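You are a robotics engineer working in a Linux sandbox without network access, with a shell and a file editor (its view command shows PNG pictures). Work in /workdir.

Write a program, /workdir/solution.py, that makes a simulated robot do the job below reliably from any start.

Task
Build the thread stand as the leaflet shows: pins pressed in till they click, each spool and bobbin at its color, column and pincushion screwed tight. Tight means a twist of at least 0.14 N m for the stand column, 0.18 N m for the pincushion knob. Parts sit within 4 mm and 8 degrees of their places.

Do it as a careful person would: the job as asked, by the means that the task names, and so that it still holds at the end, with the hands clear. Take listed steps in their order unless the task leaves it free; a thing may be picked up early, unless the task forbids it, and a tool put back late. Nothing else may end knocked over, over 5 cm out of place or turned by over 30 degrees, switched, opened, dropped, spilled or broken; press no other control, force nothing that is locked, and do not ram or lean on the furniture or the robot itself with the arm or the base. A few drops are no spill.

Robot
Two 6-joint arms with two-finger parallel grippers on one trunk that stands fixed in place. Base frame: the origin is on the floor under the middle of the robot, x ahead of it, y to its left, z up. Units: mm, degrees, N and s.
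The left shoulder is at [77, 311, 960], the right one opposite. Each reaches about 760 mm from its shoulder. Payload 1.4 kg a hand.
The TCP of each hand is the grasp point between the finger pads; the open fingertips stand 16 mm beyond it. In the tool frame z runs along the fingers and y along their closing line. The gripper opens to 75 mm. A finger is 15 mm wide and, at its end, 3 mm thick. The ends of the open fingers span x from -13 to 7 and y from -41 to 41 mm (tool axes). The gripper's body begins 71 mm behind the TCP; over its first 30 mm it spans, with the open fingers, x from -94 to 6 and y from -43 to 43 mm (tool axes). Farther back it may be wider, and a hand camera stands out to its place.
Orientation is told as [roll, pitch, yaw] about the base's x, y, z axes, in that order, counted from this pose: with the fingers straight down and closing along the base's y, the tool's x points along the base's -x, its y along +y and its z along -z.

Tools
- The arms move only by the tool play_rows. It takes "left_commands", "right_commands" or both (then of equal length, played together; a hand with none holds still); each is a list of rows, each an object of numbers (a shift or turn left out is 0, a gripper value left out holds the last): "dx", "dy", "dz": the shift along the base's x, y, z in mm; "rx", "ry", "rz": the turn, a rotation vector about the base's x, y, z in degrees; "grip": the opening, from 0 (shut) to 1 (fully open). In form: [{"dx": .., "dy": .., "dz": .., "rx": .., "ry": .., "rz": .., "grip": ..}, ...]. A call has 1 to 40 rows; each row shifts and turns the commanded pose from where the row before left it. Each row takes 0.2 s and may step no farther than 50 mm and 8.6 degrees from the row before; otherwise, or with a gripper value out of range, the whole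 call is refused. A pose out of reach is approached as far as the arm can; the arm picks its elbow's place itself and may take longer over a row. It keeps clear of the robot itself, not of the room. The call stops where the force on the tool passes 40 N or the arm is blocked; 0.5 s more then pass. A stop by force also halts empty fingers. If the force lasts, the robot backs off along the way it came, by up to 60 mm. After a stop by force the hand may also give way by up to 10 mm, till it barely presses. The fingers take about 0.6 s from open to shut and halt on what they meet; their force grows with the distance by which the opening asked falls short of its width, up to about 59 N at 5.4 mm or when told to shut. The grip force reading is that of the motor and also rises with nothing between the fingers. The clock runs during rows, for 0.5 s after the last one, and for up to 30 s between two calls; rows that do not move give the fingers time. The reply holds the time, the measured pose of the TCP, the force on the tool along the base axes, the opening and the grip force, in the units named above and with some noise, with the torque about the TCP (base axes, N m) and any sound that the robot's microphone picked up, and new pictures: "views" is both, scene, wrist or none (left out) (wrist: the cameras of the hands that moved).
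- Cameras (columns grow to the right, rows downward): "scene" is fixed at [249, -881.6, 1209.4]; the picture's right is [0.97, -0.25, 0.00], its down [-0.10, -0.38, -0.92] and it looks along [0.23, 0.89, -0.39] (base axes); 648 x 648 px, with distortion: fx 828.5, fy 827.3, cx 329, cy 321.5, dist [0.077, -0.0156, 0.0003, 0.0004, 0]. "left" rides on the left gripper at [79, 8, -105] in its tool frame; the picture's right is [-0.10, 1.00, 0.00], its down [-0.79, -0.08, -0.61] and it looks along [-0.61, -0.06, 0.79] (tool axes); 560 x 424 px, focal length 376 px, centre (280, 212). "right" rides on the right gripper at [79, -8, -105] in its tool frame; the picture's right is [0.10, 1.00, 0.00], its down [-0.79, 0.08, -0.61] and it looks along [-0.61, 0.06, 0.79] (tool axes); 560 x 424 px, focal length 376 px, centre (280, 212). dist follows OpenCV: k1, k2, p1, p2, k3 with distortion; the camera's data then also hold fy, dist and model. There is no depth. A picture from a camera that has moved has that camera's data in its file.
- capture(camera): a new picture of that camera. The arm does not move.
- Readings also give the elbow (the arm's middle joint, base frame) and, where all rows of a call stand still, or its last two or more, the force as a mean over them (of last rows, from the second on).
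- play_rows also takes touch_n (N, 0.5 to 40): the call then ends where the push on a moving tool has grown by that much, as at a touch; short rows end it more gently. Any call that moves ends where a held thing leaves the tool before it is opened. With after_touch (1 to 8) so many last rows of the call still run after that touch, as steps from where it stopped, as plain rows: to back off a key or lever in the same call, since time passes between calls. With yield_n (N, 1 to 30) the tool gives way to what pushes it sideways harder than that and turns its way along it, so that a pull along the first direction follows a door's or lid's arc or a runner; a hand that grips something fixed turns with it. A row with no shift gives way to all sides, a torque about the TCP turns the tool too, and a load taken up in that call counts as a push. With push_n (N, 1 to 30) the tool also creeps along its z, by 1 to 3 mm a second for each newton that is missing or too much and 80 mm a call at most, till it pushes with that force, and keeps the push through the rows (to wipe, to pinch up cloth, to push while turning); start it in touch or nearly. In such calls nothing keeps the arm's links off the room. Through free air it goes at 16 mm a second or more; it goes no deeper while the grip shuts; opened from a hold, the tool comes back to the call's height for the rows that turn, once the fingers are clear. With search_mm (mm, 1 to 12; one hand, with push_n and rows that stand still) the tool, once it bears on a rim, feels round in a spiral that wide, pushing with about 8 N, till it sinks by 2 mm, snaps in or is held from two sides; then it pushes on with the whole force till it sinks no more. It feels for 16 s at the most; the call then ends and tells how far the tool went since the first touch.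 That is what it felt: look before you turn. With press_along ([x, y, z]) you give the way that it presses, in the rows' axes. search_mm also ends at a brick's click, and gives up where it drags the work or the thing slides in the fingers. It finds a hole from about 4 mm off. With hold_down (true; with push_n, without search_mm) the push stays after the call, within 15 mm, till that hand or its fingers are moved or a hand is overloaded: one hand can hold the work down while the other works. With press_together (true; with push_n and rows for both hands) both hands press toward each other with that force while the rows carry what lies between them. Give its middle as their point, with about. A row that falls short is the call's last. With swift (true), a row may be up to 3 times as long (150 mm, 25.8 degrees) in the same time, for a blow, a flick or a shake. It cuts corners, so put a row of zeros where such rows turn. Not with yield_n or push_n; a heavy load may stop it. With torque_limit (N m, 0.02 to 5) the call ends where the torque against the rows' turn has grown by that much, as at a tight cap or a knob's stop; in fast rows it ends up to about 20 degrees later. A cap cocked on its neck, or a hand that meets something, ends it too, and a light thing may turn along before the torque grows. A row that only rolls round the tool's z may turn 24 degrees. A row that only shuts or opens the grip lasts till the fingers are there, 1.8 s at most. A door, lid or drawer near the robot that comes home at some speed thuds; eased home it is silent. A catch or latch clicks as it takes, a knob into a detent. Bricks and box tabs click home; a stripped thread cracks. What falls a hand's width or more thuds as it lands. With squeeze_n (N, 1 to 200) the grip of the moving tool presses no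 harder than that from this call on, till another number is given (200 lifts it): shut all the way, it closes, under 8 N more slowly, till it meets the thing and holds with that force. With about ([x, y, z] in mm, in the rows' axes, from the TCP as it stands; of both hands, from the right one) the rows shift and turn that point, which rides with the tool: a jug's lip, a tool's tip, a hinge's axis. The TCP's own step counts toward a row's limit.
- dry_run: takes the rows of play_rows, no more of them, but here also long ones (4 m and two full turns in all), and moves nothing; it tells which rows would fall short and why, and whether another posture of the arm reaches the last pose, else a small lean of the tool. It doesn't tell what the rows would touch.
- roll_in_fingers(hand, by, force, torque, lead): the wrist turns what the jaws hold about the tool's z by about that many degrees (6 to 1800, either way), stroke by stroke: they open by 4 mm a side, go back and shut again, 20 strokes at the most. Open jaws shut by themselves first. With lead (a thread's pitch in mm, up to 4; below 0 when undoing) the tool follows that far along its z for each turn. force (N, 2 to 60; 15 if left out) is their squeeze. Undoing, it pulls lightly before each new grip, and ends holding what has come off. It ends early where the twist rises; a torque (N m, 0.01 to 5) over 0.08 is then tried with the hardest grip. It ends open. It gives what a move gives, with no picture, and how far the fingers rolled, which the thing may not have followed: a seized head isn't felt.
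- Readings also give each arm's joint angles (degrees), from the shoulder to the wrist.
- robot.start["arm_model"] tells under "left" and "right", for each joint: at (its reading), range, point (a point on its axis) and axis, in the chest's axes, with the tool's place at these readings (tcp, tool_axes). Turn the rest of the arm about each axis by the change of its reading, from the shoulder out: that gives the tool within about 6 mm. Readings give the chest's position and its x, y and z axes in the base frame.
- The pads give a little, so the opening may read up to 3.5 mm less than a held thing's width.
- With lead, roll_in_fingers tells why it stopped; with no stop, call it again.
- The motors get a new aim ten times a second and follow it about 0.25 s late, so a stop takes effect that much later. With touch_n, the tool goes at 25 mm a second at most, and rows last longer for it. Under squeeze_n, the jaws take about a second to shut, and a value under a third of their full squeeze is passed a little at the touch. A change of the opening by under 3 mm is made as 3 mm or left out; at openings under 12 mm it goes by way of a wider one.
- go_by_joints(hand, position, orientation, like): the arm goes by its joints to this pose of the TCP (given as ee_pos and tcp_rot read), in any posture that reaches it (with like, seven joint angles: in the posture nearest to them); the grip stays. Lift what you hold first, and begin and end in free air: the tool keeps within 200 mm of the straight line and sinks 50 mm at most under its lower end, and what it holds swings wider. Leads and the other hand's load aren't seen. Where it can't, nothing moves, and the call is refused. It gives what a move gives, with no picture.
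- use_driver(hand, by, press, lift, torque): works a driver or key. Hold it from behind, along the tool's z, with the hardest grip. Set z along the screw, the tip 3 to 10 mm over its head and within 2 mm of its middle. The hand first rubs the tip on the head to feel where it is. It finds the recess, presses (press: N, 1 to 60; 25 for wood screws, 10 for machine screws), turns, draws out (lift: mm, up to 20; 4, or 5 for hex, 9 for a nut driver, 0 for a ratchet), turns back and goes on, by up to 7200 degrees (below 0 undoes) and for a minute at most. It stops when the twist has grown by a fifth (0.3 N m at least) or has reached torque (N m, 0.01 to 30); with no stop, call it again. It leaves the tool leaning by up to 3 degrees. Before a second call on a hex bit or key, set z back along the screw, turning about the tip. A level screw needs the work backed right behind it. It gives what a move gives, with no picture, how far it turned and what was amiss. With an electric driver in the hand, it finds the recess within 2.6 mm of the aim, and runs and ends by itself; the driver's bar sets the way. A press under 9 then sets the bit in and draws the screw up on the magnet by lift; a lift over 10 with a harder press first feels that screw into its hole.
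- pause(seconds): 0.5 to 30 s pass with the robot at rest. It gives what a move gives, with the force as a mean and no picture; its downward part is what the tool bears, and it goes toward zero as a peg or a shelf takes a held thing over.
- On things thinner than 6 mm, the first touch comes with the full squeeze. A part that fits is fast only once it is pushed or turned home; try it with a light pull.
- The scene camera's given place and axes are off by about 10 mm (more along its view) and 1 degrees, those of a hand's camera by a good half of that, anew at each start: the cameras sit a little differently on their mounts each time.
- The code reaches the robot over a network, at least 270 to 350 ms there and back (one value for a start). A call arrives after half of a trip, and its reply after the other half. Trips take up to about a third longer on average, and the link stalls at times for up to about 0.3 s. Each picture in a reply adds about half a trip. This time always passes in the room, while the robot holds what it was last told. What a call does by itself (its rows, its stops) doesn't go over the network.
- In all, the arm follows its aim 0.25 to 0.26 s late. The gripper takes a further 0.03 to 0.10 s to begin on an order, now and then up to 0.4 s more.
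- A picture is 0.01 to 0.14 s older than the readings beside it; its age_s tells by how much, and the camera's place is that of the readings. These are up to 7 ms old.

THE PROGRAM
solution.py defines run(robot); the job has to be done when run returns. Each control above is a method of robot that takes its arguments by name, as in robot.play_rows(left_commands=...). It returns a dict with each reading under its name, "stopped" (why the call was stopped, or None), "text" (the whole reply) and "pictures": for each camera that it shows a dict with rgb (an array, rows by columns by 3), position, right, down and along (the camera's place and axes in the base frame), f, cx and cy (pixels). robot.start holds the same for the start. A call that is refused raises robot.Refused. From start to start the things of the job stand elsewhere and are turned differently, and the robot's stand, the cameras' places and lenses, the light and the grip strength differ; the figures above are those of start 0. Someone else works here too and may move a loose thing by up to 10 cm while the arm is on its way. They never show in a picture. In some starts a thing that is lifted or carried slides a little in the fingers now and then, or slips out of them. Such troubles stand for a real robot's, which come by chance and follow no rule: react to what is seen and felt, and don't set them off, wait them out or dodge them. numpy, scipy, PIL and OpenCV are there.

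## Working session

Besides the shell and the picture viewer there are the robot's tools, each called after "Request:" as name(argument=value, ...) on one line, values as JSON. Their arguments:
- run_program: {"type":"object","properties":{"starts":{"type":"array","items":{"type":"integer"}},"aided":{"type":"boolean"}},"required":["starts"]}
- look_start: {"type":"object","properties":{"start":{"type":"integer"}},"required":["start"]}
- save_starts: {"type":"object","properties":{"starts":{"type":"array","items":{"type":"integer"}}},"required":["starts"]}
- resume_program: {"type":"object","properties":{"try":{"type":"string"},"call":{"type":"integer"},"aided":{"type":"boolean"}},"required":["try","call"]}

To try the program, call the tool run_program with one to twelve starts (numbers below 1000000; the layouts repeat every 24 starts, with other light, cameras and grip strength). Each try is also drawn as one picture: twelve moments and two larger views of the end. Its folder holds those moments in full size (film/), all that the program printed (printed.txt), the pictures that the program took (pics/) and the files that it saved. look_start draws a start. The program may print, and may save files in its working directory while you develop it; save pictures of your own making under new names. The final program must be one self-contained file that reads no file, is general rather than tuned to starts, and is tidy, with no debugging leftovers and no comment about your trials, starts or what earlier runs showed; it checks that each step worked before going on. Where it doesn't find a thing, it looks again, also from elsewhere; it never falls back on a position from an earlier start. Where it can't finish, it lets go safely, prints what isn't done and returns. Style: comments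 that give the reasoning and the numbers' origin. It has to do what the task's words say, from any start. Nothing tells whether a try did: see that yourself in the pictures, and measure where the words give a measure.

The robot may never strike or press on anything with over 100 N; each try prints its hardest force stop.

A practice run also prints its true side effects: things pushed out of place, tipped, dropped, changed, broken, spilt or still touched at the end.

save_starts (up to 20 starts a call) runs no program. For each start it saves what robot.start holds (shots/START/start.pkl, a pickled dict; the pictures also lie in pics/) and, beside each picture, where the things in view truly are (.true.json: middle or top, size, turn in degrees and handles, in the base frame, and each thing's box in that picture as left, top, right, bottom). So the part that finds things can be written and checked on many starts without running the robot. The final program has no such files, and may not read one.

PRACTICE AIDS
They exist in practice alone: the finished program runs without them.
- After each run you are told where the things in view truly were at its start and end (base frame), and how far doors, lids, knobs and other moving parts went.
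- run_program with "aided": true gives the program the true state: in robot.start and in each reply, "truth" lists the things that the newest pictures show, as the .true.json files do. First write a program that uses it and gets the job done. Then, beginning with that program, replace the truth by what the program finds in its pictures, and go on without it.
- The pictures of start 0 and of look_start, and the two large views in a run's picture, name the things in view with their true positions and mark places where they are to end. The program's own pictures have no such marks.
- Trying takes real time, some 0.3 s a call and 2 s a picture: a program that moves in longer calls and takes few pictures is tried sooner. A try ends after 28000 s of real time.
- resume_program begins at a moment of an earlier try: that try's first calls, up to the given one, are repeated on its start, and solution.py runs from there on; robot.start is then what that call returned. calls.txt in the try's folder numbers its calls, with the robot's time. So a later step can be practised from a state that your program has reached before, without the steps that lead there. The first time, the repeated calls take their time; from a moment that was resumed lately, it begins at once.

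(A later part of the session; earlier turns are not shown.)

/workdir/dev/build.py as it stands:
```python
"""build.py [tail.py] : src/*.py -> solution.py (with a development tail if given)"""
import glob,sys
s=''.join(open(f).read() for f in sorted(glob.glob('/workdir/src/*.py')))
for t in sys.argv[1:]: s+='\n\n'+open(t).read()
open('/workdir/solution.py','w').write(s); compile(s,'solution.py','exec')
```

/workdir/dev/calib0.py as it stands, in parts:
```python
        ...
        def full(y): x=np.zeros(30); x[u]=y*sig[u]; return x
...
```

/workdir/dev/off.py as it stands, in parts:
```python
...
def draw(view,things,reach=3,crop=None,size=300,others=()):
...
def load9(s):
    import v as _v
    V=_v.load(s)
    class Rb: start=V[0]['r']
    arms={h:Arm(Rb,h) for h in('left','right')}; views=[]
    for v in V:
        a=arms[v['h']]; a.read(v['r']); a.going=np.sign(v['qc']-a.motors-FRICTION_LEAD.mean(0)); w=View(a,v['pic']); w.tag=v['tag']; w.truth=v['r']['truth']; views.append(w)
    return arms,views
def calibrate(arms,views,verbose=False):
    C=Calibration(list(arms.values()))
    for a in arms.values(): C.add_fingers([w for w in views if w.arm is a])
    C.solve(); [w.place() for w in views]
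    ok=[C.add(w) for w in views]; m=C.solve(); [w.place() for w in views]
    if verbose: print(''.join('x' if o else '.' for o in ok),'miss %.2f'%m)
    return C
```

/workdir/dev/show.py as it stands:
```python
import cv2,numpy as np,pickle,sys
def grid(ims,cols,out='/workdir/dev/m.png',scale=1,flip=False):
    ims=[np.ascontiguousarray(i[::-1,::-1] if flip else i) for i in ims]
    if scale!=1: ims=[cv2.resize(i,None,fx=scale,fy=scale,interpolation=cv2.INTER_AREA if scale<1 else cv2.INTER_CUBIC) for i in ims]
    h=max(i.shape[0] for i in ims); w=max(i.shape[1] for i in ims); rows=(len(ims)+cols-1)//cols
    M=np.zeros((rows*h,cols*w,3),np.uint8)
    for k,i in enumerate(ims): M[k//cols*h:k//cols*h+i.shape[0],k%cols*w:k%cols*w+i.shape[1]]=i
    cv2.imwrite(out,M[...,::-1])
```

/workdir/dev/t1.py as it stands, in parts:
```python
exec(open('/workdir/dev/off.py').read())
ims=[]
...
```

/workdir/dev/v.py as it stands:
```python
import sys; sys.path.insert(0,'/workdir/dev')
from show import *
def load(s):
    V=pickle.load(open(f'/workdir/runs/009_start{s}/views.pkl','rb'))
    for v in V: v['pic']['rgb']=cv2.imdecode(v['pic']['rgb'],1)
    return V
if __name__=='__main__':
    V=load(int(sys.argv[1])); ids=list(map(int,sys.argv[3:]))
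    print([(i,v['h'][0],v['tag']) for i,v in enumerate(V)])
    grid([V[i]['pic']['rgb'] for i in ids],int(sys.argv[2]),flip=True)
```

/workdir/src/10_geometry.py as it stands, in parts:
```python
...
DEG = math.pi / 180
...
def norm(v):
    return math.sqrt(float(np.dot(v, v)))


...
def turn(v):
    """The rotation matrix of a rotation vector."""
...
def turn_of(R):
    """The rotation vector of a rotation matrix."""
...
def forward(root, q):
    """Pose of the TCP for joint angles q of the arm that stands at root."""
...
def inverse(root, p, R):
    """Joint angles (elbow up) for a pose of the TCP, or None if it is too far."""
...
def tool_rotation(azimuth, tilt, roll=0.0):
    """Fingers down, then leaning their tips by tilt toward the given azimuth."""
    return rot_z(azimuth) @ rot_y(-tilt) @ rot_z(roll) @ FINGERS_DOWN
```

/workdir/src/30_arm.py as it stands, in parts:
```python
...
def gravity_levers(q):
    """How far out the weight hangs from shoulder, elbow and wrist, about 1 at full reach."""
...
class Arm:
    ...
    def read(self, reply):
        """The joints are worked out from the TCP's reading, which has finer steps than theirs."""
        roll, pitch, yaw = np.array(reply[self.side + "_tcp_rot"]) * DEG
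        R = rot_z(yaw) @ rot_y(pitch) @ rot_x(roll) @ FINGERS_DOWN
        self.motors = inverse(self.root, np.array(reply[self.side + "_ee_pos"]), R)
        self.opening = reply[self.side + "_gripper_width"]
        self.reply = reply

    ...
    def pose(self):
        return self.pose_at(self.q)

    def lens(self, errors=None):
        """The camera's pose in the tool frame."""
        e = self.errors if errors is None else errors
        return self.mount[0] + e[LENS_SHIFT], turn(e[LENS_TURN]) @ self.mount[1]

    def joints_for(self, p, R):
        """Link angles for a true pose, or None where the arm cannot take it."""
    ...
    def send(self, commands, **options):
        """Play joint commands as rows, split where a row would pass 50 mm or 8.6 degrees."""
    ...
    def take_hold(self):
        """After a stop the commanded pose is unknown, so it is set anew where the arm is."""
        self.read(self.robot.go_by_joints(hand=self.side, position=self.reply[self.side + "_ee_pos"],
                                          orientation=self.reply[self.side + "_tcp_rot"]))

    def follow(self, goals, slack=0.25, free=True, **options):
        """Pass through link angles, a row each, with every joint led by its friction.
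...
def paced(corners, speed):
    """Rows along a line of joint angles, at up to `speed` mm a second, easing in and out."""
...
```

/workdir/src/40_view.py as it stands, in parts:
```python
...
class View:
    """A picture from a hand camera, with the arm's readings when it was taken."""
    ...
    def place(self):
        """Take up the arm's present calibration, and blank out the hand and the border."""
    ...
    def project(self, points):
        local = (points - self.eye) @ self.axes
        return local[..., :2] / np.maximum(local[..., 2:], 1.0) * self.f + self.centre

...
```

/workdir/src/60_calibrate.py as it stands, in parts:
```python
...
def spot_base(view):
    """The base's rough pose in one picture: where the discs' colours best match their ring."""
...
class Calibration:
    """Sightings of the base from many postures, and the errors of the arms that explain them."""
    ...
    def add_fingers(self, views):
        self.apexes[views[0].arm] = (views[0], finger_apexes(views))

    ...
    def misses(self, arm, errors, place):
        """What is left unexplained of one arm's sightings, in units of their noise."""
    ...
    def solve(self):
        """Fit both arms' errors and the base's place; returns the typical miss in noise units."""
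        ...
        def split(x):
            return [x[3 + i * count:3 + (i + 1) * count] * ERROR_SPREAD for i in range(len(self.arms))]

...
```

View /workdir/dev/m.png

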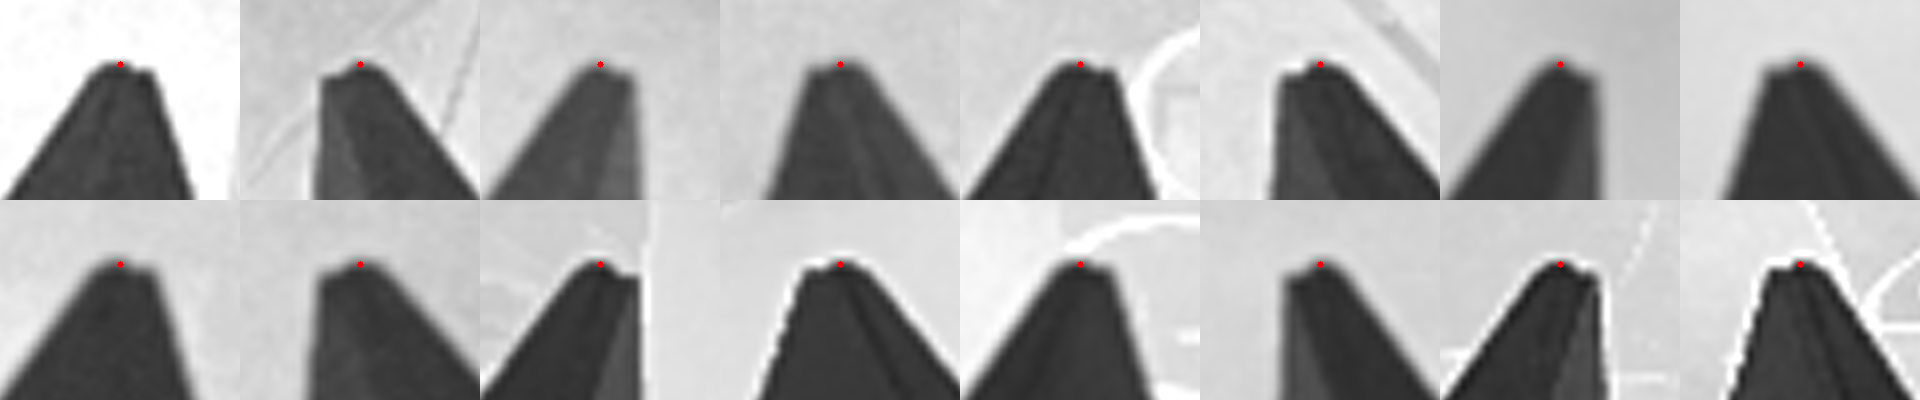

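```bash
cd /workdir && cat > dev/t2.py <<'E'
exec(open('/workdir/dev/off.py').read())
for s in (4,9,10,14):
    arms,views=load9(s); C=Calibration(list(arms.values()))
    for a in arms.values(): C.add_fingers([w for w in views if w.arm is a])
    C.solve(); [w.place() for w in views]
    print(s,[a.errors[21:24] for a in arms.values()],[C.misses(a,a.errors,[0,0,0])[-4:] for a in arms.values()])
    for w in views:
        r=spot_base(w)
        if r is None: continue
        b=fit(r, [w], (30, 30, 40), (8, 8, 10), reaches=(14, 10, 6, 3, 2, 2))
        if s==9: print('  ',views.index(w),r.p,b.p,turn_of(b.R)/DEG,'%.2f %d'%(b.support,b.evidence))
        if w.tag=='base': C.add(w)
    n=27
    def am(x): return np.concatenate([C.misses(arm,x[3+i*n:3+(i+1)*n]*ERROR_SPREAD,x[:3]) for i,arm in enumerate(C.arms)])
    x=np.r_[C.base.p[:2],math.atan2(*C.base.R[1::-1,0]),np.concatenate([a.errors/ERROR_SPREAD for a in C.arms])]
    o=least_squares(am,x,x_scale='jac'); x=o.x; print('  nfev',o.nfev)
    for i,a in enumerate(C.arms):
        m=C.misses(a,x[3+i*n:3+(i+1)*n]*ERROR_SPREAD,x[:3]); print('  ',a.side,'lens',x[3+i*n+21:3+i*n+24]*6,'apex',m[-4:],'rms',m[27:-4].reshape(-1,6).std(0),'prior',np.abs(m[:27]).max().round(1))
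E
python3 dev/t2.py
```

```text
4 [array([ 2.66,  0.59, -2.17]), array([ 3.73, -4.92, -4.84])] [array([-0.03, -0.02,  0.03,  0.02]), array([-0.06,  0.  ,  0.04, -0.  ])]
  nfev 6
   left lens [ 2.48  1.78 -3.75] apex [ 2.37  0.39 -2.2   1.3 ] rms [1.65 0.46 0.61 1.38 1.53 0.84] prior 1.3
   right lens [ 4.72 -4.84 -6.23] apex [ 2.55  1.33 -2.76  0.56] rms [1.98 0.45 0.81 1.6  1.47 0.95] prior 1.2
9 [array([-2.34, -1.18,  3.07]), array([ 1.55, -5.42, -1.93])] [array([ 0.01, -0.14, -0.02,  0.13]), array([-0.03, -0.07,  0.01,  0.07])]
   3 [607. -78. 760.] [596.63 -67.07 768.07] [ -2.26   1.92 176.38] 0.90 145
   4 [604. -72. 760.] [596.01 -65.61 765.69] [ -2.03   2.21 176.3 ] 0.90 208
   5 [601. -69. 760.] [594.97 -65.96 764.41] [ -1.6    2.34 176.55] 0.91 192
   6 [601. -72. 760.] [595.85 -64.82 766.07] [ -2.56   1.99 176.06] 0.89 187
   7 [601. -66. 760.] [595.07 -65.4  763.98] [ -1.7    2.67 176.08] 0.90 200
   8 [598. -75. 760.] [595.09 -66.77 765.98] [ -2.56   1.84 176.31] 0.90 206
   13 [613. -36. 760.] [600.58 -40.52 768.31] [ -5.97  -0.28 179.1 ] 0.89 122
   14 [622. -15. 760.] [601.46 -29.81 776.52] [ -6.24  -1.73 178.97] 0.88 185
   15 [658.  -6. 760.] [624.72 -25.02 793.15] [-11.65  -4.45 178.5 ] 0.88 199
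   16 [568. -51. 760.] [580.67 -45.81 746.5 ] [ -0.7    1.04 178.83] 0.88 187
   17 [610. -36. 760.] [602.22 -40.86 767.95] [ -7.    -0.77 178.62] 0.88 202
   18 [610. -39. 760.] [601.41 -38.89 767.95] [ -4.86  -1.61 178.76] 0.87 195
   19 [607. -27. 760.] [602.45 -34.51 768.6 ] [ -6.77  -1.97 178.71] 0.88 205
  nfev 18
   left lens [-1.94 -1.14  2.48] apex [ 1.61  0.26 -1.12  0.48] rms [0.77 0.47 0.88 1.05 0.49 0.87] prior 1.2
   right lens [-1.54 -4.77 -5.14] apex [ 2.23  2.48 -1.07  0.64] rms [ 7.67 15.51 10.52  6.15  9.53  3.41] prior 15.7
10 [array([-7.35, -1.41,  3.88]), array([-4.67, -7.41,  2.12])] [array([ 0.05,  0.06, -0.05, -0.05]), array([ 0.01,  0.03, -0.04, -0.03])]
  nfev 6
   left lens [-8.21 -2.5   1.8 ] apex [ 2.65  0.75 -2.53  1.19] rms [2.23 0.93 0.51 2.06 1.31 0.83] prior 1.7
   right lens [-5.78 -6.95  0.29] apex [ 1.64  1.05 -1.76  0.45] rms [1.63 0.79 0.7  1.14 1.4  0.98] prior 3.0
14 [array([ 4.57,  2.07, -6.79]), array([ 7.93, -1.74, -5.77])] [array([-0.06, -0.02,  0.07,  0.02]), array([-0.06, -0.13,  0.06,  0.12])]
  nfev 6
   left lens [ 4.14  3.67 -8.64] apex [ 2.51  0.39 -2.23  1.36] rms [1.53 0.66 0.56 1.72 1.13 0.91] prior 1.8
   right lens [ 8.46 -0.41 -7.58] apex [ 2.51  1.04 -2.5   0.68] rms [2.24 0.85 0.74 1.05 1.58 1.04] prior 2.7
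```

```bash
cd /workdir && cat > dev/t2.py <<'E'
exec(open('/workdir/dev/off.py').read())
import v as _v
V=_v.load(9)
for v in V[12:]:
    r=v['r']; print(v['q']/DEG,(v['qc']-v['q'])/DEG,r['right_joint angles'],r['right_contact_force'],r['stopped'],v['pic'].get('age_s'),r['text'][:50].replace('\n',' '))
E
python3 dev/t2.py
```

```text
[-19.04  17.15  93.    66.94   2.88 -43.17] [-0.21  0.77 -0.81 -0.62  0.61 -0.98] [-19.1, 17.1, 0.0, 93.1, 66.8, 87.1, -43.2] [-2.6, 0.8, -1.1] None 0.021 time_s: 47.3 left_ee_pos: [270.3, 454.1, 965.9] le
[13.13 18.68 90.66 66.79 -2.58 42.22] [ 0.37  1.21 -1.12  0.15 -0.86  1.17] [13.1, 18.7, 0.0, 90.6, 66.8, 92.5, 42.2] [-2.2, -0.5, -0.4] None 0.044 time_s: 51.7 left_ee_pos: [270.0, 453.9, 965.8] le
[ 19.78  13.95  96.17  66.14   0.7  -13.59] [ 0.62 -1.31  0.5  -0.29  0.56 -0.95] [19.8, 14.0, 0.0, 96.2, 66.1, 89.3, -13.6] [4.1, 0.4, 1.4] None 0.036 time_s: 55.3 left_ee_pos: [269.6, 453.6, 965.8] le
[24.74 57.79 27.47 77.84  0.51 -1.01] [ 0.42  1.05  0.02  0.82 -0.51  1.01] [24.7, 57.7, 0.0, 27.7, 77.8, 89.5, -1.0] [-4.6, -3.1, -0.2] None 0.018 time_s: 59.1 left_ee_pos: [269.4, 453.5, 965.8] le
[ 33.52  45.83  59.96  55.52 -14.19  -8.19] [ 0.48 -1.69  1.04 -0.62 -1.18 -0.69] [33.5, 45.8, 0.0, 60.0, 55.5, 104.2, -8.2] [5.5, 4.0, 0.7] None 0.039 time_s: 61.7 left_ee_pos: [269.3, 453.5, 965.8] le
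[16.45 45.11 61.89 54.34 14.46  7.97] [-0.13 -0.97 -0.89  0.56  0.9   0.91] [16.4, 45.1, 0.0, 61.9, 54.3, 75.5, 8.0] [-1.5, -0.6, -2.1] None 0.025 time_s: 64.7 left_ee_pos: [269.1, 453.4, 965.7] le
[ 30.85  47.72  48.46  66.03 -10.51  53.09] [ 0.17  1.69 -1.31  0.97 -1.05  1.1 ] [30.9, 47.7, 0.0, 48.5, 66.0, 100.6, 53.1] [-5.5, -3.3, -1.8] None 0.021 time_s: 67.7 left_ee_pos: [269.0, 453.2, 965.6] le
[ 19.66  48.31  47.29  66.87  10.72 -53.23] [-0.36  1.1  -0.14  0.13  0.84 -0.96] [19.7, 48.2, 0.0, 47.4, 66.8, 79.3, -53.2] [0.0, 0.8, 0.6] None 0.016 time_s: 72.9 left_ee_pos: [268.8, 453.1, 965.6] le
[ 5.95 20.48 96.77 56.15 -5.55 35.87] [-0.33 -1.64  0.84 -0.55 -0.52  1.19] [5.9, 20.5, 0.0, 96.8, 56.2, 95.5, 35.8] [4.0, 0.4, 0.6] None 0.026 time_s: 77.9 left_ee_pos: [268.6, 453.0, 965.7] le
[ -9.74  29.53  79.06  62.66   5.34 -36.15] [-0.18  0.84 -0.37  0.28  0.68 -0.59] [-9.7, 29.6, 0.0, 79.0, 62.7, 84.7, -36.1] [-4.5, 0.8, -1.3] None 0.04 time_s: 81.9 left_ee_pos: [268.5, 453.0, 965.7] le
```

```bash
cd /workdir && cat > dev/t2.py <<'E'
exec(open('/workdir/dev/off.py').read())
arms,views=load9(9); C=calibrate(arms,[w for i,w in enumerate(views) if i not in(15,16)],True)
import v as _v
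V=_v.load(9)
ims=[]
for i in (14,15,16,17):
    w=views[i]; w.place(); ims.append(draw(w,[C.base])); print([x for x in w.truth if 'base' in x['name']],V[i]['pic']['position'],V[i]['pic']['along'],w.eye,w.axes[:,2])
grid(ims,4,flip=True,scale=.8)
E
python3 dev/t2.py
```

```text
...xxxxxx....xxxxx.. miss 0.97
[{'name': 'thread stand base', 'centre': [588.0, -52.0, 767.0], 'size': [164.0, 164.0, 35.0], 'yaw': -93.0, 'tilt': 0, 'foot_top_z': [750.0, 785.0]}] [ 284.3 -257.9 1044.3] [ 0.52  0.41 -0.75] [ 282.66 -268.51 1056.81] [ 0.48  0.37 -0.79]
[{'name': 'thread stand base', 'centre': [588.0, -52.0, 767.0], 'size': [164.0, 164.0, 35.0], 'yaw': -93.0, 'tilt': 0, 'foot_top_z': [750.0, 785.0]}] [ 431.  -140.  1014.9] [ 0.7   0.41 -0.58] [ 430.46 -152.58 1020.61] [ 0.67  0.37 -0.64]
[{'name': 'thread stand base', 'centre': [588.0, -52.0, 767.0], 'size': [164.0, 164.0, 35.0], 'yaw': -93.0, 'tilt': 0, 'foot_top_z': [750.0, 785.0]}] [ 405.  -119.3  975.1] [ 0.71  0.41 -0.57] [ 402.86 -132.47  980.69] [ 0.69  0.36 -0.63]
[{'name': 'thread stand base', 'centre': [588.0, -52.0, 767.0], 'size': [164.0, 164.0, 35.0], 'yaw': -93.0, 'tilt': 0, 'foot_top_z': [750.0, 785.0]}] [ 421.5 -168.3  967.7] [ 0.74  0.4  -0.53] [ 417.31 -180.82  972.45] [ 0.71  0.37 -0.6 ]
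```

View /workdir/dev/m.png

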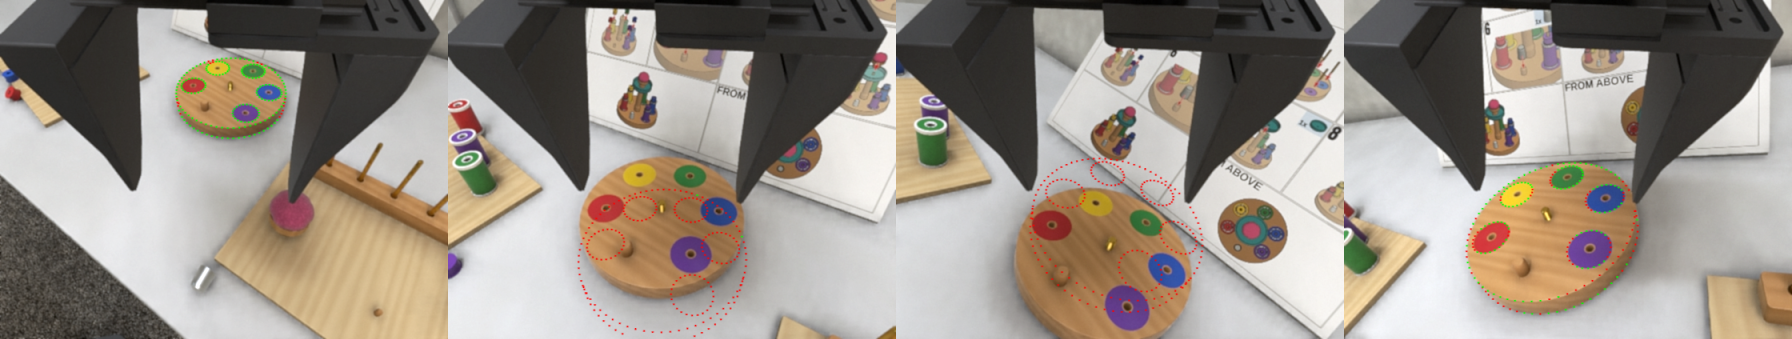

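```bash
cd /workdir && cat > dev/t2.py <<'E'
exec(open('/workdir/dev/off.py').read())
arms,views=load9(9); C=calibrate(arms,[w for i,w in enumerate(views) if i not in(15,16)],True)
for i in range(13,20):
    w=views[i]; w.place(); C.add(w); _,at,as_=C.sightings[-1]; a=w.arm
    axes=C.base.R@as_.T; eye=C.base.p-axes@at; s,ax=a.lens(); R=axes@ax.T; p=eye-R@s
    e=a.errors; foot=turn(-e[FOOT_TURN]); q=inverse(np.zeros(3),foot@(p-a.root-e[FOOT_SHIFT]),foot@R)
    q[1:4]-=e[SAG]*gravity_levers(q); q-=e[OFFSETS]
    print(i,w.motors/DEG,(q-w.motors)/DEG,p-w.tool[0],turn_of(R@w.tool[1].T)/DEG)
E
python3 dev/t2.py; sed -n 1,40p runs/009_start9/calls.txt | cut -c1-150 | tail -14
```

```text
...xxxxxx....xxxxx.. miss 0.97
13 [13.13 18.68 90.66 66.79 -2.58 42.22] [ 0.37  0.03 -0.57  0.61 -0.02  0.5 ] [-0.44  2.08  1.78] [-0.37  0.1  -0.16]
14 [ 19.78  13.95  96.17  66.14   0.7  -13.59] [-0.47 -0.07  0.39 -0.3  -0.08 -0.26] [ 0.17 -1.5  -0.97] [ 0.26 -0.03  0.04]
15 [24.74 57.79 27.47 77.84  0.51 -1.01] [-0.28 -2.92  9.4  -2.8   0.1  -0.32] [-14.4   -8.88 -17.29] [-1.77  3.39 -0.05]
16 [ 33.52  45.83  59.96  55.52 -14.19  -8.19] [-0.42 -0.48 -2.32 -0.91  0.36 -0.32] [13.78  5.59 16.29] [ 1.95 -3.18  0.15]
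17 [16.45 45.11 61.89 54.34 14.46  7.97] [ 0.2   0.1  -0.02 -0.13 -0.29 -0.05] [-0.02  0.95 -0.12] [ 0.05 -0.02  0.02]
18 [ 30.85  47.72  48.46  66.03 -10.51  53.09] [ 0.23  0.16 -0.35  0.18 -0.2   0.2 ] [-0.53  1.56 -0.47] [-0.39 -0.16 -0.12]
19 [ 19.66  48.31  47.29  66.87  10.72 -53.23] [-0.26 -0.08  0.06 -0.05  0.13 -0.4 ] [ 0.78 -2.01 -0.29] [0.31 0.06 0.26]
11 39.0 s play_rows
12 42.0 s play_rows
13 44.3 s play_rows
14 47.3 s play_rows
15 51.7 s play_rows
16 55.3 s play_rows
17 59.1 s play_rows
18 61.7 s play_rows
19 64.7 s play_rows
20 67.7 s play_rows
21 72.9 s play_rows
22 77.9 s play_rows
23 81.9 s play_rows
24 85.1 s play_rows
```

```bash
cd /workdir
cat > dev/tail.py <<'E'
import sys,pickle,time
np.set_printoptions(precision=2,suppress=True,linewidth=200)
LOG=[]
_vi=View.__init__
def _view_init(self,arm,picture):
    _vi(self,arm,picture); self.index=len(LOG)
    LOG.append(dict(side=arm.side,motors=arm.motors,going=arm.going,opening=arm.opening,errors=arm.errors,command=arm.command,t=arm.reply['time_s'],truth=arm.reply.get('truth'),
        pic=dict(picture,rgb=cv2.imencode('.png',picture['rgb'])[1])))
View.__init__=_view_init
def shot(arm):
    r=arm.robot.capture(camera=arm.side)
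    if arm.side+'_ee_pos' in r: arm.read(r)
    return View(arm,r['pictures'][arm.side])
def dev(f):
    def run(robot):
        sys.stdout=open('out.txt','w',buffering=1); t0=time.time()
        try: f(robot)
        except Exception:
            import traceback; traceback.print_exc(file=sys.stdout)
        finally:
            pickle.dump(LOG,open('views.pkl','wb')); print('real %.0f cpu %.0f'%(time.time()-t0,time.process_time())); sys.stdout=sys.__stdout__
    return run
E
cat > dev/x1.py <<'E'
@dev
def run(robot):
    A=Arm(robot,'right')
    V=pickle.load(open('/workdir/runs/009_start9/views.pkl','rb'))
    def ramp(qa,qb,mm=35,deg=6):
        pa,Ra=forward(A.root,qa);pb,Rb=forward(A.root,qb); n=int(max(norm(pb-pa)/mm,np.abs(qb-qa).max()/DEG/deg,norm(turn_of(Rb@Ra.T))/DEG/deg))+1
        return [qa+(qb-qa)*i/n for i in range(1,n+1)]
    def rep(tag,v):
        r=spot_base(v); b=fit(r,[v],(30,30,40),(8,8,10),reaches=(14,10,6,3,2,2)) if r else None
        print(tag,'t',A.reply['time_s'],A.motors/DEG,(A.command-A.motors)/DEG,b and b.p,b and v.project(b.p))
    for i in (14,15,16,17):
        q=V[i]['qc']; A.send(ramp(A.command,q)+[q]*2,views='wrist'); rep(i,View(A,A.reply['pictures']['right']))
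        rep(' +',shot(A)); A.read(robot.pause(seconds=2)); rep(' +',shot(A))
    print(list(robot.capture(camera='right')))
    # backlash of j1
    A.going*=0
    for d in (2,1.6,1.3,1.0,.8,.6,.4,.2,0,.5,1.0,1.2,1.4,1.6):
        c=q+[d*DEG,0,0,0,0,0]; A.send([c]*2,views='wrist'); A.going*=0; rep('bl %.1f'%d,View(A,A.reply['pictures']['right']))
    print(robot.dry_run(right_commands=[{'dx':0}])['text'][-300:])
    A.take_hold(); print('hold',A.reply['text'][-200:],(A.command-A.motors)/DEG); A.command=A.motors.copy()
    rng=np.random.default_rng(1)
    for k in range(10):
        p=np.array([rng.uniform(380,560),rng.uniform(-300,0),rng.uniform(900,940)]); az=math.atan2(p[1]+300,p[0]-60)
        R=tool_rotation(az+rng.uniform(-.6,.6),rng.uniform(25,40)*DEG); g=A.joints_for(p,R)
        if g is None: continue
        A.follow(paced([A.q,g],170))
        for d in ([0,0,0],[0,0,-10],rng.normal(0,1.5,3)):
            p=p+d; g=A.joints_for(p,R); o=[]
            for it in range(6):
                o.append('%.1f'%norm(A.pose()[0]-p))
                if it and norm(A.pose()[0]-p)<.4: break
                A.follow([g],slack=.2)
            print(k,' '.join(o),end=' | ')
        print(A.lead[0]/DEG,A.lead[1]/DEG)
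E
python3 dev/build.py dev/tail.py dev/x1.py
```

```text
(no output)
```

Request:
run_program(starts=[9], aided=true)

```text
start 9: the program ran to its end; ended at 305 s after 223 calls; force stops 0; side effects: none; picture: runs/010_start9/film.png
truly, at the start (base frame, mm): thread stand base middle [588.0, -52.0, 767.0], turned -93.0 degrees; embroidery spool middle [588.0, 256.0, 780.0], turned -79.0 degrees; bobbin middle [395.0, 226.0, 760.0], turned -92.0 degrees; embroidery spool middle [452.0, 164.0, 780.0], turned -106.0 degrees; bobbin middle [482.0, 274.0, 764.0], turned 31.0 degrees; embroidery spool middle [525.0, 147.0, 780.0], turned -172.0 degrees; bobbin middle [406.0, 332.0, 760.0], turned 78.0 degrees; embroidery spool middle [573.0, 370.0, 772.0], turned -142.0 degrees; bobbin middle [417.0, 267.0, 764.0], turned -67.0 degrees; embroidery spool middle [548.0, 188.0, 780.0], turned 79.0 degrees; bobbin middle [445.0, 94.0, 756.0], turned -93.0 degrees; notions dish middle [365.0, -427.0, 764.0], turned -97.0 degrees; thimble middle [347.0, -191.0, 758.0], turned 86.0 degrees; spool pin middle [533.0, -232.0, 799.0], turned 90.0 degrees; spool pin middle [533.0, -269.0, 799.0], turned 90.0 degrees; spool pin middle [533.0, -306.0, 799.0], turned 90.0 degrees
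truly, at the end (base frame, mm): thread stand base middle [588.0, -52.0, 767.0], turned -93.0 degrees; embroidery spool middle [588.0, 256.0, 780.0], turned -79.0 degrees; bobbin middle [395.0, 226.0, 760.0], turned -92.0 degrees; embroidery spool middle [452.0, 164.0, 780.0], turned -106.0 degrees; embroidery spool middle [525.0, 147.0, 780.0], turned -172.0 degrees; bobbin middle [406.0, 332.0, 760.0], turned 78.0 degrees; embroidery spool middle [573.0, 370.0, 772.0], turned -142.0 degrees; bobbin middle [417.0, 267.0, 764.0], turned -67.0 degrees; embroidery spool middle [548.0, 188.0, 780.0], turned 79.0 degrees; bobbin middle [445.0, 94.0, 756.0], turned -93.0 degrees; notions dish middle [365.0, -427.0, 764.0], turned -97.0 degrees; thimble middle [347.0, -191.0, 758.0], turned 86.0 degrees; spool pin middle [533.0, -232.0, 799.0], turned 90.0 degrees; spool pin middle [533.0, -269.0, 799.0], turned 90.0 degrees; spool pin middle [533.0, -306.0, 799.0], turned 90.0 degrees; spool pin middle [533.0, -343.0, 799.0], turned 90.0 degrees
```

```bash
cd /workdir && cat $(ls -d runs/*/ | tail -1)out.txt
```

```text
14 t 2.5 [ 20.86  11.89  96.06  66.25   0.68 -13.57] [-0.46  0.75  0.61 -0.39  0.57 -0.97] [600.21 -21.91 775.23] [262.11 285.9 ]
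 + t 2.5 [ 20.86  11.89  96.06  66.25   0.68 -13.57] [-0.46  0.75  0.61 -0.39  0.57 -0.97] [600.33 -22.14 775.22] [261.9  285.86]
 + t 6.1 [ 20.83  11.94  96.07  66.28   0.66 -13.6 ] [-0.43  0.7   0.59 -0.42  0.59 -0.94] [600.1  -22.36 775.27] [261.96 286.58]
15 t 10.3 [24.78 57.68 31.5  77.33  0.52 -0.9 ] [ 0.38  1.16 -4.    1.34 -0.52  0.9 ] [607.84 -26.3  771.68] [290.66 157.77]
 + t 10.3 [24.78 57.68 31.5  77.33  0.52 -0.9 ] [ 0.38  1.16 -4.    1.34 -0.52  0.9 ] [600.   -30.33 761.16] [291.61 141.14]
 + t 14.0 [24.79 57.66 30.42 77.42  0.53 -0.88] [ 0.37  1.18 -2.93  1.24 -0.53  0.88] [604.89 -28.15 767.49] [291.31 140.45]
16 t 17.1 [ 33.7   46.28  60.5   55.68 -14.43  -7.97] [ 0.3  -2.14  0.5  -0.78 -0.94 -0.91] [596.51 -27.82 766.16] [279.46 157.68]
 + t 17.1 [ 33.7   46.28  60.5   55.68 -14.43  -7.97] [ 0.3  -2.14  0.5  -0.78 -0.94 -0.91] [596.   -28.28 765.46] [279.75 156.43]
 + t 20.7 [ 33.69  46.01  60.82  55.28 -14.42  -8.16] [ 0.31 -1.87  0.18 -0.37 -0.95 -0.72] [597.4  -27.49 766.66] [279.63 156.31]
17 t 24.2 [16.38 45.23 62.14 54.34 14.61  8.02] [-0.06 -1.1  -1.14  0.56  0.76  0.86] [603.84 -37.14 768.34] [300.73 146.75]
 + t 24.2 [16.38 45.23 62.14 54.34 14.61  8.02] [-0.06 -1.1  -1.14  0.56  0.76  0.86] [603.89 -37.43 768.12] [300.29 146.58]
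 + t 27.8 [16.35 45.21 62.06 54.31 14.67  8.09] [-0.03 -1.08 -1.06  0.6   0.7   0.79] [604.36 -37.28 768.4 ] [300.13 145.74]
['stopped', 'text', 'taken', 'truth', 'pictures']
bl 2.0 t 30.1 [17.91 45.23 61.97 54.48 14.8   8.05] [ 0.41 -1.1  -0.97  0.43  0.57  0.83] [601.72 -31.65 769.67] [284.1  150.79]
bl 1.6 t 31.6 [17.78 45.21 61.81 54.54 14.76  8.12] [ 0.14 -1.08 -0.81  0.36  0.61  0.76] [602.43 -33.16 769.49] [283.57 149.02]
bl 1.3 t 33.0 [17.6  45.1  61.93 54.44 14.87  8.04] [ 0.02 -0.96 -0.93  0.46  0.5   0.84] [603.11 -34.26 769.5 ] [283.32 148.24]
bl 1.0 t 34.5 [17.55 45.11 61.84 54.51 14.86  8.09] [-0.23 -0.98 -0.83  0.39  0.51  0.79] [603.33 -34.88 769.53] [283.25 147.8 ]
bl 0.8 t 36.0 [17.5  45.11 61.82 54.54 14.87  8.04] [-0.38 -0.97 -0.82  0.36  0.5   0.84] [603.18 -35.26 769.41] [283.31 147.37]
bl 0.6 t 37.4 [17.33 45.04 61.86 54.47 14.85  8.07] [-0.41 -0.9  -0.85  0.44  0.52  0.81] [603.62 -35.33 769.71] [285.31 146.48]
bl 0.4 t 38.9 [17.1  45.08 61.73 54.56 14.86  8.04] [-0.38 -0.95 -0.73  0.35  0.51  0.84] [603.7  -35.28 769.56] [288.16 145.32]
bl 0.2 t 40.4 [17.07 45.12 61.63 54.61 14.84  8.1 ] [-0.55 -0.98 -0.63  0.3   0.53  0.78] [603.97 -35.39 769.43] [288.39 144.89]
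bl 0.0 t 41.8 [16.8  45.12 61.63 54.62 14.86  8.04] [-0.49 -0.98 -0.63  0.28  0.51  0.84] [603.75 -35.66 769.27] [291.35 143.71]
bl 0.5 t 43.3 [16.9  45.02 61.72 54.59 14.79  8.23] [-0.08 -0.88 -0.71  0.32  0.58  0.65] [603.42 -34.97 769.43] [291.46 143.44]
bl 1.0 t 44.8 [17.21 45.05 61.67 54.59 14.79  8.24] [ 0.11 -0.92 -0.67  0.31  0.58  0.64] [602.   -32.16 769.24] [291.31 143.24]
bl 1.2 t 46.3 [17.24 44.98 61.77 54.55 14.78  8.28] [ 0.28 -0.85 -0.77  0.35  0.59  0.6 ] [602.04 -32.01 769.19] [291.06 143.41]
bl 1.4 t 47.7 [17.39 45.02 61.67 54.62 14.9   8.23] [ 0.33 -0.88 -0.67  0.28  0.47  0.65] [601.93 -31.67 769.28] [288.66 143.68]
bl 1.6 t 49.2 [17.51 45.03 61.56 54.61 14.88  8.24] [ 0.41 -0.9  -0.56  0.29  0.49  0.64] [602.21 -31.48 769.2 ] [287.25 143.1 ]
every row is in reach
hold 0.1
right_joint angles: [17.5, 45.1, 0.0, 61.6, 54.6, 75.2, 8.2]
right_elbow: [257.1, -237.9, 1146.1]
chest position: [0.0, -0.1, 959.9]
chest axes: [[1.0, 0.0, 0.0], [0.0, 1.0, 0.0], [0.0, 0.0, 1.0]] [ 0.46 -0.85 -0.74  0.42  0.61  0.59]
0 1.8 2.1 1.3 8.0 3.1 4.7 | 0 7.7 2.5 2.8 2.0 3.0 2.5 | 0 3.4 1.4 1.6 2.1 5.2 4.2 | [-0.6  -2.5  -0.83 -1.43 -0.55 -0.89] [0.18 0.67 1.55 0.59 0.73 0.82]
1 3.7 2.8 2.4 1.8 2.5 3.3 | 1 9.8 5.1 1.8 0.9 0.9 0.5 | 1 0.7 0.9 0.9 2.9 0.4 0.7 | [-0.47 -1.49 -1.52 -0.92 -0.78 -0.95] [0.04 1.44 1.1  0.55 0.7  0.92]
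2 3.2 4.3 4.5 3.5 1.4 0.8 | 2 9.7 2.2 3.7 1.8 1.2 1.7 | 2 3.2 2.4 1.7 1.7 3.6 1.5 | [-0.29 -0.9  -1.57 -0.95 -1.05 -1.01] [0.37 1.23 0.47 0.63 0.65 0.8 ]
3 7.6 1.7 8.2 3.6 5.8 2.3 | 3 8.5 3.3 6.4 6.4 9.1 2.0 | 3 5.1 4.4 0.9 1.0 2.9 1.4 | [-0.27 -1.19 -1.32 -0.34 -0.83 -0.95] [ 0.19  1.86 -0.2   0.81  0.57  1.  ]
4 2.2 0.7 2.4 1.3 2.6 2.1 | 4 6.3 5.5 1.5 1.6 8.2 3.2 | 4 3.0 2.1 1.4 1.9 1.9 7.1 | [-0.6  -1.43 -1.69 -0.76 -0.67 -1.3 ] [ 0.02  1.53 -0.    1.25  0.69  0.98]
5 9.1 5.8 8.4 3.2 2.7 1.7 | 5 12.3 2.3 1.2 1.3 0.5 2.8 | 5 1.3 2.9 3.4 0.9 1.0 0.7 | [-0.32 -1.97 -1.57 -1.49 -0.83 -0.79] [0.25 1.52 1.35 0.99 1.03 0.72]
6 2.1 3.8 2.8 1.7 1.7 1.4 | 6 7.7 5.0 1.5 2.5 1.5 2.0 | 6 2.6 1.6 2.1 2.6 2.8 3.7 | [-0.26 -2.04 -1.13 -1.34 -0.91 -0.63] [0.46 1.36 1.58 0.63 0.74 1.  ]
7 2.6 1.7 7.7 8.5 3.5 12.8 | 7 2.4 4.4 1.1 7.7 2.4 2.5 | 7 4.6 1.4 1.3 0.9 0.5 4.3 | [-0.7  -2.62 -0.2  -1.32 -0.9  -0.76] [0.18 0.99 1.86 0.07 0.53 1.04]
8 4.8 6.4 1.7 1.8 1.6 0.8 | 8 11.6 3.2 2.2 1.1 5.2 2.1 | 8 3.3 1.2 2.4 1.4 3.4 1.0 | [-0.59 -1.58 -1.08 -0.75 -0.64 -0.69] [0.2  0.79 1.02 1.05 0.91 0.87]
9 2.0 2.2 2.0 3.3 3.5 3.8 | 9 6.5 4.3 2.6 1.6 2.1 2.5 | 9 1.1 0.9 0.9 2.3 1.2 0.5 | [-0.64 -1.62 -0.96 -0.91 -0.82 -0.73] [0.37 0.91 1.   0.82 0.82 0.8 ]
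real 233 cpu 3
```

```bash
cd /workdir
cat > dev/x1.py <<'E'
@dev
def run(robot):
    A=Arm(robot,'right'); L=[]
    def rec(tag): L.append((tag,A.reply['time_s'],A.motors.copy(),A.command.copy(),A.reply['right_joint angles']))
    def wait(tag,n):
        rec(tag)
        for i in range(n): A.read(robot.pause(seconds=.5)); rec(tag)
    for q in ([15,30,85,55,5,10],[16,45,62,54,14,8],[20,52,42,65,0,0],[24,57,32,75,0,0],[10,25,90,50,-10,-20]):
        q=np.array(q)*DEG; A.send(paced([A.command,q],170)+[q]); wait('long',7)
    c=A.command.copy()
    for s in (1,-1,1):
        c=c+s*np.array([.6,2.5,1.8,1.6,1,1])*DEG
        for k in range(6):
            c=c+s*np.array([.1,.1,.1,.2,.2,.2])*DEG*(1+(k>3)); A.send([c]*2); wait('step',2 if k in(2,5) else 0)
    pickle.dump(L,open('L.pkl','wb'))
E
python3 dev/build.py dev/tail.py dev/x1.py
cat > dev/p1.py <<'E'
import pickle,glob,numpy as np,cv2,sys
R=sorted(glob.glob('/workdir/runs/*/L.pkl')); n=R[-1].split('/')[-2][:3]; R=[r for r in R if '/'+n in r]
W,H=1500,230; im=np.full((H*len(R),W,3),255,np.uint8); cols=[(0,0,255),(0,160,0),(255,0,0),(0,160,200),(200,0,200),(0,0,0)]
for k,r in enumerate(R):
    L=pickle.load(open(r,'rb')); y0=k*H+H//2
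    for d in range(-2,3): cv2.line(im,(0,y0-d*45),(W,y0-d*45),(215,215,215))
    cv2.putText(im,r.split('/')[-2],(2,k*H+12),0,.45,(0,0,0))
    for j in range(6):
        P=np.array([(10+i*(W-20)/len(L),y0-45*np.degrees(l[3][j]-l[2][j])) for i,l in enumerate(L)]).astype(int)
        cv2.polylines(im,[P],False,cols[j],1,cv2.LINE_AA)
        for p in P: cv2.circle(im,tuple(map(int,p)),2,cols[j],-1)
cv2.imwrite('/workdir/dev/m.png',im)
E
```

```text
(no output)
```

Request:
run_program(starts=[9,4,14,33])

```text
start 9: the program ran to its end; ended at 97 s after 70 calls; force stops 0; side effects: none; picture: runs/011_start9/film.png
truly, at the start (base frame, mm): thread stand base middle [588.0, -52.0, 767.0], turned -93.0 degrees; embroidery spool middle [588.0, 256.0, 780.0], turned -79.0 degrees; bobbin middle [395.0, 226.0, 760.0], turned -92.0 degrees; embroidery spool middle [452.0, 164.0, 780.0], turned -106.0 degrees; bobbin middle [482.0, 274.0, 764.0], turned 31.0 degrees; embroidery spool middle [525.0, 147.0, 780.0], turned -172.0 degrees; bobbin middle [406.0, 332.0, 760.0], turned 78.0 degrees; embroidery spool middle [573.0, 370.0, 772.0], turned -142.0 degrees; bobbin middle [417.0, 267.0, 764.0], turned -67.0 degrees; embroidery spool middle [548.0, 188.0, 780.0], turned 79.0 degrees; bobbin middle [445.0, 94.0, 756.0], turned -93.0 degrees; notions dish middle [365.0, -427.0, 764.0], turned -97.0 degrees; thimble middle [347.0, -191.0, 758.0], turned 86.0 degrees; spool pin middle [533.0, -232.0, 799.0], turned 90.0 degrees; spool pin middle [533.0, -269.0, 799.0], turned 90.0 degrees; spool pin middle [533.0, -306.0, 799.0], turned 90.0 degrees
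truly, at the end (base frame, mm): thread stand base middle [588.0, -52.0, 767.0], turned -93.0 degrees; bobbin middle [395.0, 226.0, 760.0], turned -92.0 degrees; embroidery spool middle [452.0, 164.0, 780.0], turned -106.0 degrees; bobbin middle [482.0, 274.0, 764.0], turned 31.0 degrees; embroidery spool middle [525.0, 147.0, 780.0], turned -172.0 degrees; bobbin middle [406.0, 332.0, 760.0], turned 78.0 degrees; embroidery spool middle [573.0, 370.0, 772.0], turned -142.0 degrees; bobbin middle [417.0, 267.0, 764.0], turned -67.0 degrees; bobbin middle [445.0, 94.0, 756.0], turned -93.0 degrees; notions dish middle [365.0, -427.0, 764.0], turned -97.0 degrees; thimble middle [347.0, -191.0, 758.0], turned 86.0 degrees; spool pin middle [533.0, -232.0, 799.0], turned 90.0 degrees; spool pin middle [533.0, -269.0, 799.0], turned 90.0 degrees; spool pin middle [533.0, -306.0, 799.0], turned 90.0 degrees; spool pin middle [533.0, -343.0, 799.0], turned 90.0 degrees; spool pin middle [533.0, -380.0, 799.0], turned 90.0 degrees

start 4: the program ran to its end; ended at 102 s after 70 calls; force stops 0; side effects: none; picture: runs/011_start4/film.png
truly, at the start (base frame, mm): thread stand base middle [504.0, -28.0, 767.0], turned -103.0 degrees; embroidery spool middle [549.0, 282.0, 772.0], turned -156.0 degrees; bobbin middle [380.0, 190.0, 764.0], turned 90.0 degrees; embroidery spool middle [426.0, 162.0, 780.0], turned 132.0 degrees; bobbin middle [447.0, 295.0, 764.0], turned -79.0 degrees; embroidery spool middle [529.0, 124.0, 780.0], turned -52.0 degrees; bobbin middle [359.0, 375.0, 756.0], turned 152.0 degrees; embroidery spool middle [513.0, 338.0, 780.0], turned -113.0 degrees; bobbin middle [363.0, 234.0, 764.0], turned -124.0 degrees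; embroidery spool middle [518.0, 203.0, 780.0], turned 123.0 degrees; bobbin middle [366.0, 148.0, 764.0], turned -173.0 degrees; notions dish middle [408.0, -191.0, 765.0], turned -73.0 degrees; thimble middle [523.0, -404.0, 758.0], turned 114.0 degrees; spool pin middle [493.0, -216.0, 799.0], turned 87.0 degrees; spool pin middle [492.0, -252.0, 799.0], turned 87.0 degrees; spool pin middle [490.0, -289.0, 799.0], turned 87.0 degrees
truly, at the end (base frame, mm): thread stand base middle [504.0, -28.0, 767.0], turned -103.0 degrees; embroidery spool middle [549.0, 282.0, 772.0], turned -156.0 degrees; bobbin middle [380.0, 190.0, 764.0], turned 90.0 degrees; embroidery spool middle [426.0, 162.0, 780.0], turned 132.0 degrees; bobbin middle [447.0, 295.0, 764.0], turned -79.0 degrees; embroidery spool middle [529.0, 124.0, 780.0], turned -52.0 degrees; bobbin middle [359.0, 375.0, 756.0], turned 152.0 degrees; embroidery spool middle [513.0, 338.0, 780.0], turned -113.0 degrees; bobbin middle [363.0, 234.0, 764.0], turned -124.0 degrees; embroidery spool middle [518.0, 203.0, 780.0], turned 123.0 degrees; bobbin middle [366.0, 148.0, 764.0], turned -173.0 degrees; notions dish middle [408.0, -191.0, 765.0], turned -73.0 degrees; thimble middle [523.0, -404.0, 758.0], turned 114.0 degrees; spool pin middle [493.0, -216.0, 799.0], turned 87.0 degrees; spool pin middle [492.0, -252.0, 799.0], turned 87.0 degrees; spool pin middle [490.0, -289.0, 799.0], turned 87.0 degrees

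start 14: the program ran to its end; ended at 100 s after 70 calls; force stops 0; side effects: none; picture: runs/011_start14/film.png
truly, at the start (base frame, mm): thread stand base middle [528.0, 148.0, 767.0], turned 173.0 degrees; embroidery spool middle [562.0, 449.0, 780.0], turned 91.0 degrees; bobbin middle [408.0, 368.0, 761.0], turned 15.0 degrees; embroidery spool middle [465.0, 321.0, 780.0], turned -45.0 degrees; bobbin middle [481.0, 460.0, 764.0], turned -26.0 degrees; embroidery spool middle [565.0, 329.0, 780.0], turned 91.0 degrees; bobbin middle [421.0, 534.0, 764.0], turned -74.0 degrees; embroidery spool middle [566.0, 537.0, 780.0], turned 45.0 degrees; bobbin middle [426.0, 467.0, 764.0], turned -160.0 degrees; embroidery spool middle [503.0, 383.0, 780.0], turned 3.0 degrees; bobbin middle [410.0, 298.0, 761.0], turned 1.0 degrees; notions dish middle [410.0, -51.0, 765.0], turned 92.0 degrees; thimble middle [557.0, -186.0, 761.0], turned 83.0 degrees; spool pin middle [512.0, -46.0, 799.0], turned 92.0 degrees; spool pin middle [513.0, -83.0, 799.0], turned 92.0 degrees; spool pin middle [515.0, -120.0, 799.0], turned 92.0 degrees
truly, at the end (base frame, mm): thread stand base middle [528.0, 148.0, 767.0], turned 173.0 degrees; embroidery spool middle [562.0, 449.0, 780.0], turned 91.0 degrees; bobbin middle [408.0, 368.0, 761.0], turned 15.0 degrees; embroidery spool middle [465.0, 321.0, 780.0], turned -45.0 degrees; bobbin middle [481.0, 460.0, 764.0], turned -26.0 degrees; embroidery spool middle [565.0, 329.0, 780.0], turned 91.0 degrees; bobbin middle [421.0, 534.0, 764.0], turned -74.0 degrees; embroidery spool middle [566.0, 537.0, 780.0], turned 45.0 degrees; bobbin middle [426.0, 467.0, 764.0], turned -160.0 degrees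; embroidery spool middle [503.0, 383.0, 780.0], turned 3.0 degrees; bobbin middle [410.0, 298.0, 761.0], turned 1.0 degrees; notions dish middle [410.0, -51.0, 765.0], turned 92.0 degrees; thimble middle [557.0, -186.0, 761.0], turned 83.0 degrees; spool pin middle [512.0, -46.0, 799.0], turned 92.0 degrees; spool pin middle [513.0, -83.0, 799.0], turned 92.0 degrees; spool pin middle [515.0, -120.0, 799.0], turned 92.0 degrees

start 33: the program ran to its end; ended at 100 s after 70 calls; force stops 0; side effects: none; picture: runs/011_start33/film.png
truly, at the start (base frame, mm): thread stand base middle [588.0, -51.0, 767.0], turned -93.0 degrees; embroidery spool middle [588.0, 257.0, 780.0], turned -79.0 degrees; bobbin middle [395.0, 226.0, 760.0], turned -92.0 degrees; embroidery spool middle [451.0, 164.0, 780.0], turned -106.0 degrees; bobbin middle [482.0, 274.0, 764.0], turned 31.0 degrees; embroidery spool middle [525.0, 147.0, 780.0], turned -172.0 degrees; bobbin middle [406.0, 332.0, 760.0], turned 78.0 degrees; embroidery spool middle [573.0, 371.0, 772.0], turned -141.0 degrees; bobbin middle [417.0, 267.0, 764.0], turned -67.0 degrees; embroidery spool middle [548.0, 188.0, 780.0], turned 79.0 degrees; bobbin middle [445.0, 94.0, 756.0], turned -93.0 degrees; notions dish middle [366.0, -427.0, 764.0], turned -97.0 degrees; thimble middle [347.0, -190.0, 758.0], turned 86.0 degrees; spool pin middle [533.0, -232.0, 799.0], turned 90.0 degrees; spool pin middle [533.0, -269.0, 799.0], turned 90.0 degrees; spool pin middle [533.0, -306.0, 799.0], turned 90.0 degrees
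truly, at the end (base frame, mm): thread stand base middle [588.0, -51.0, 767.0], turned -93.0 degrees; embroidery spool middle [588.0, 257.0, 780.0], turned -79.0 degrees; bobbin middle [395.0, 226.0, 760.0], turned -92.0 degrees; embroidery spool middle [451.0, 164.0, 780.0], turned -106.0 degrees; bobbin middle [482.0, 274.0, 764.0], turned 31.0 degrees; embroidery spool middle [525.0, 147.0, 780.0], turned -172.0 degrees; bobbin middle [406.0, 332.0, 760.0], turned 78.0 degrees; embroidery spool middle [573.0, 371.0, 772.0], turned -141.0 degrees; bobbin middle [417.0, 267.0, 764.0], turned -67.0 degrees; embroidery spool middle [548.0, 188.0, 780.0], turned 79.0 degrees; bobbin middle [445.0, 94.0, 756.0], turned -93.0 degrees; notions dish middle [366.0, -427.0, 764.0], turned -97.0 degrees; thimble middle [347.0, -190.0, 758.0], turned 86.0 degrees; spool pin middle [533.0, -232.0, 799.0], turned 90.0 degrees; spool pin middle [533.0, -269.0, 799.0], turned 90.0 degrees; spool pin middle [533.0, -306.0, 799.0], turned 90.0 degrees
```

```bash
cd /workdir && python3 dev/p1.py
```

```text
(no output)
```

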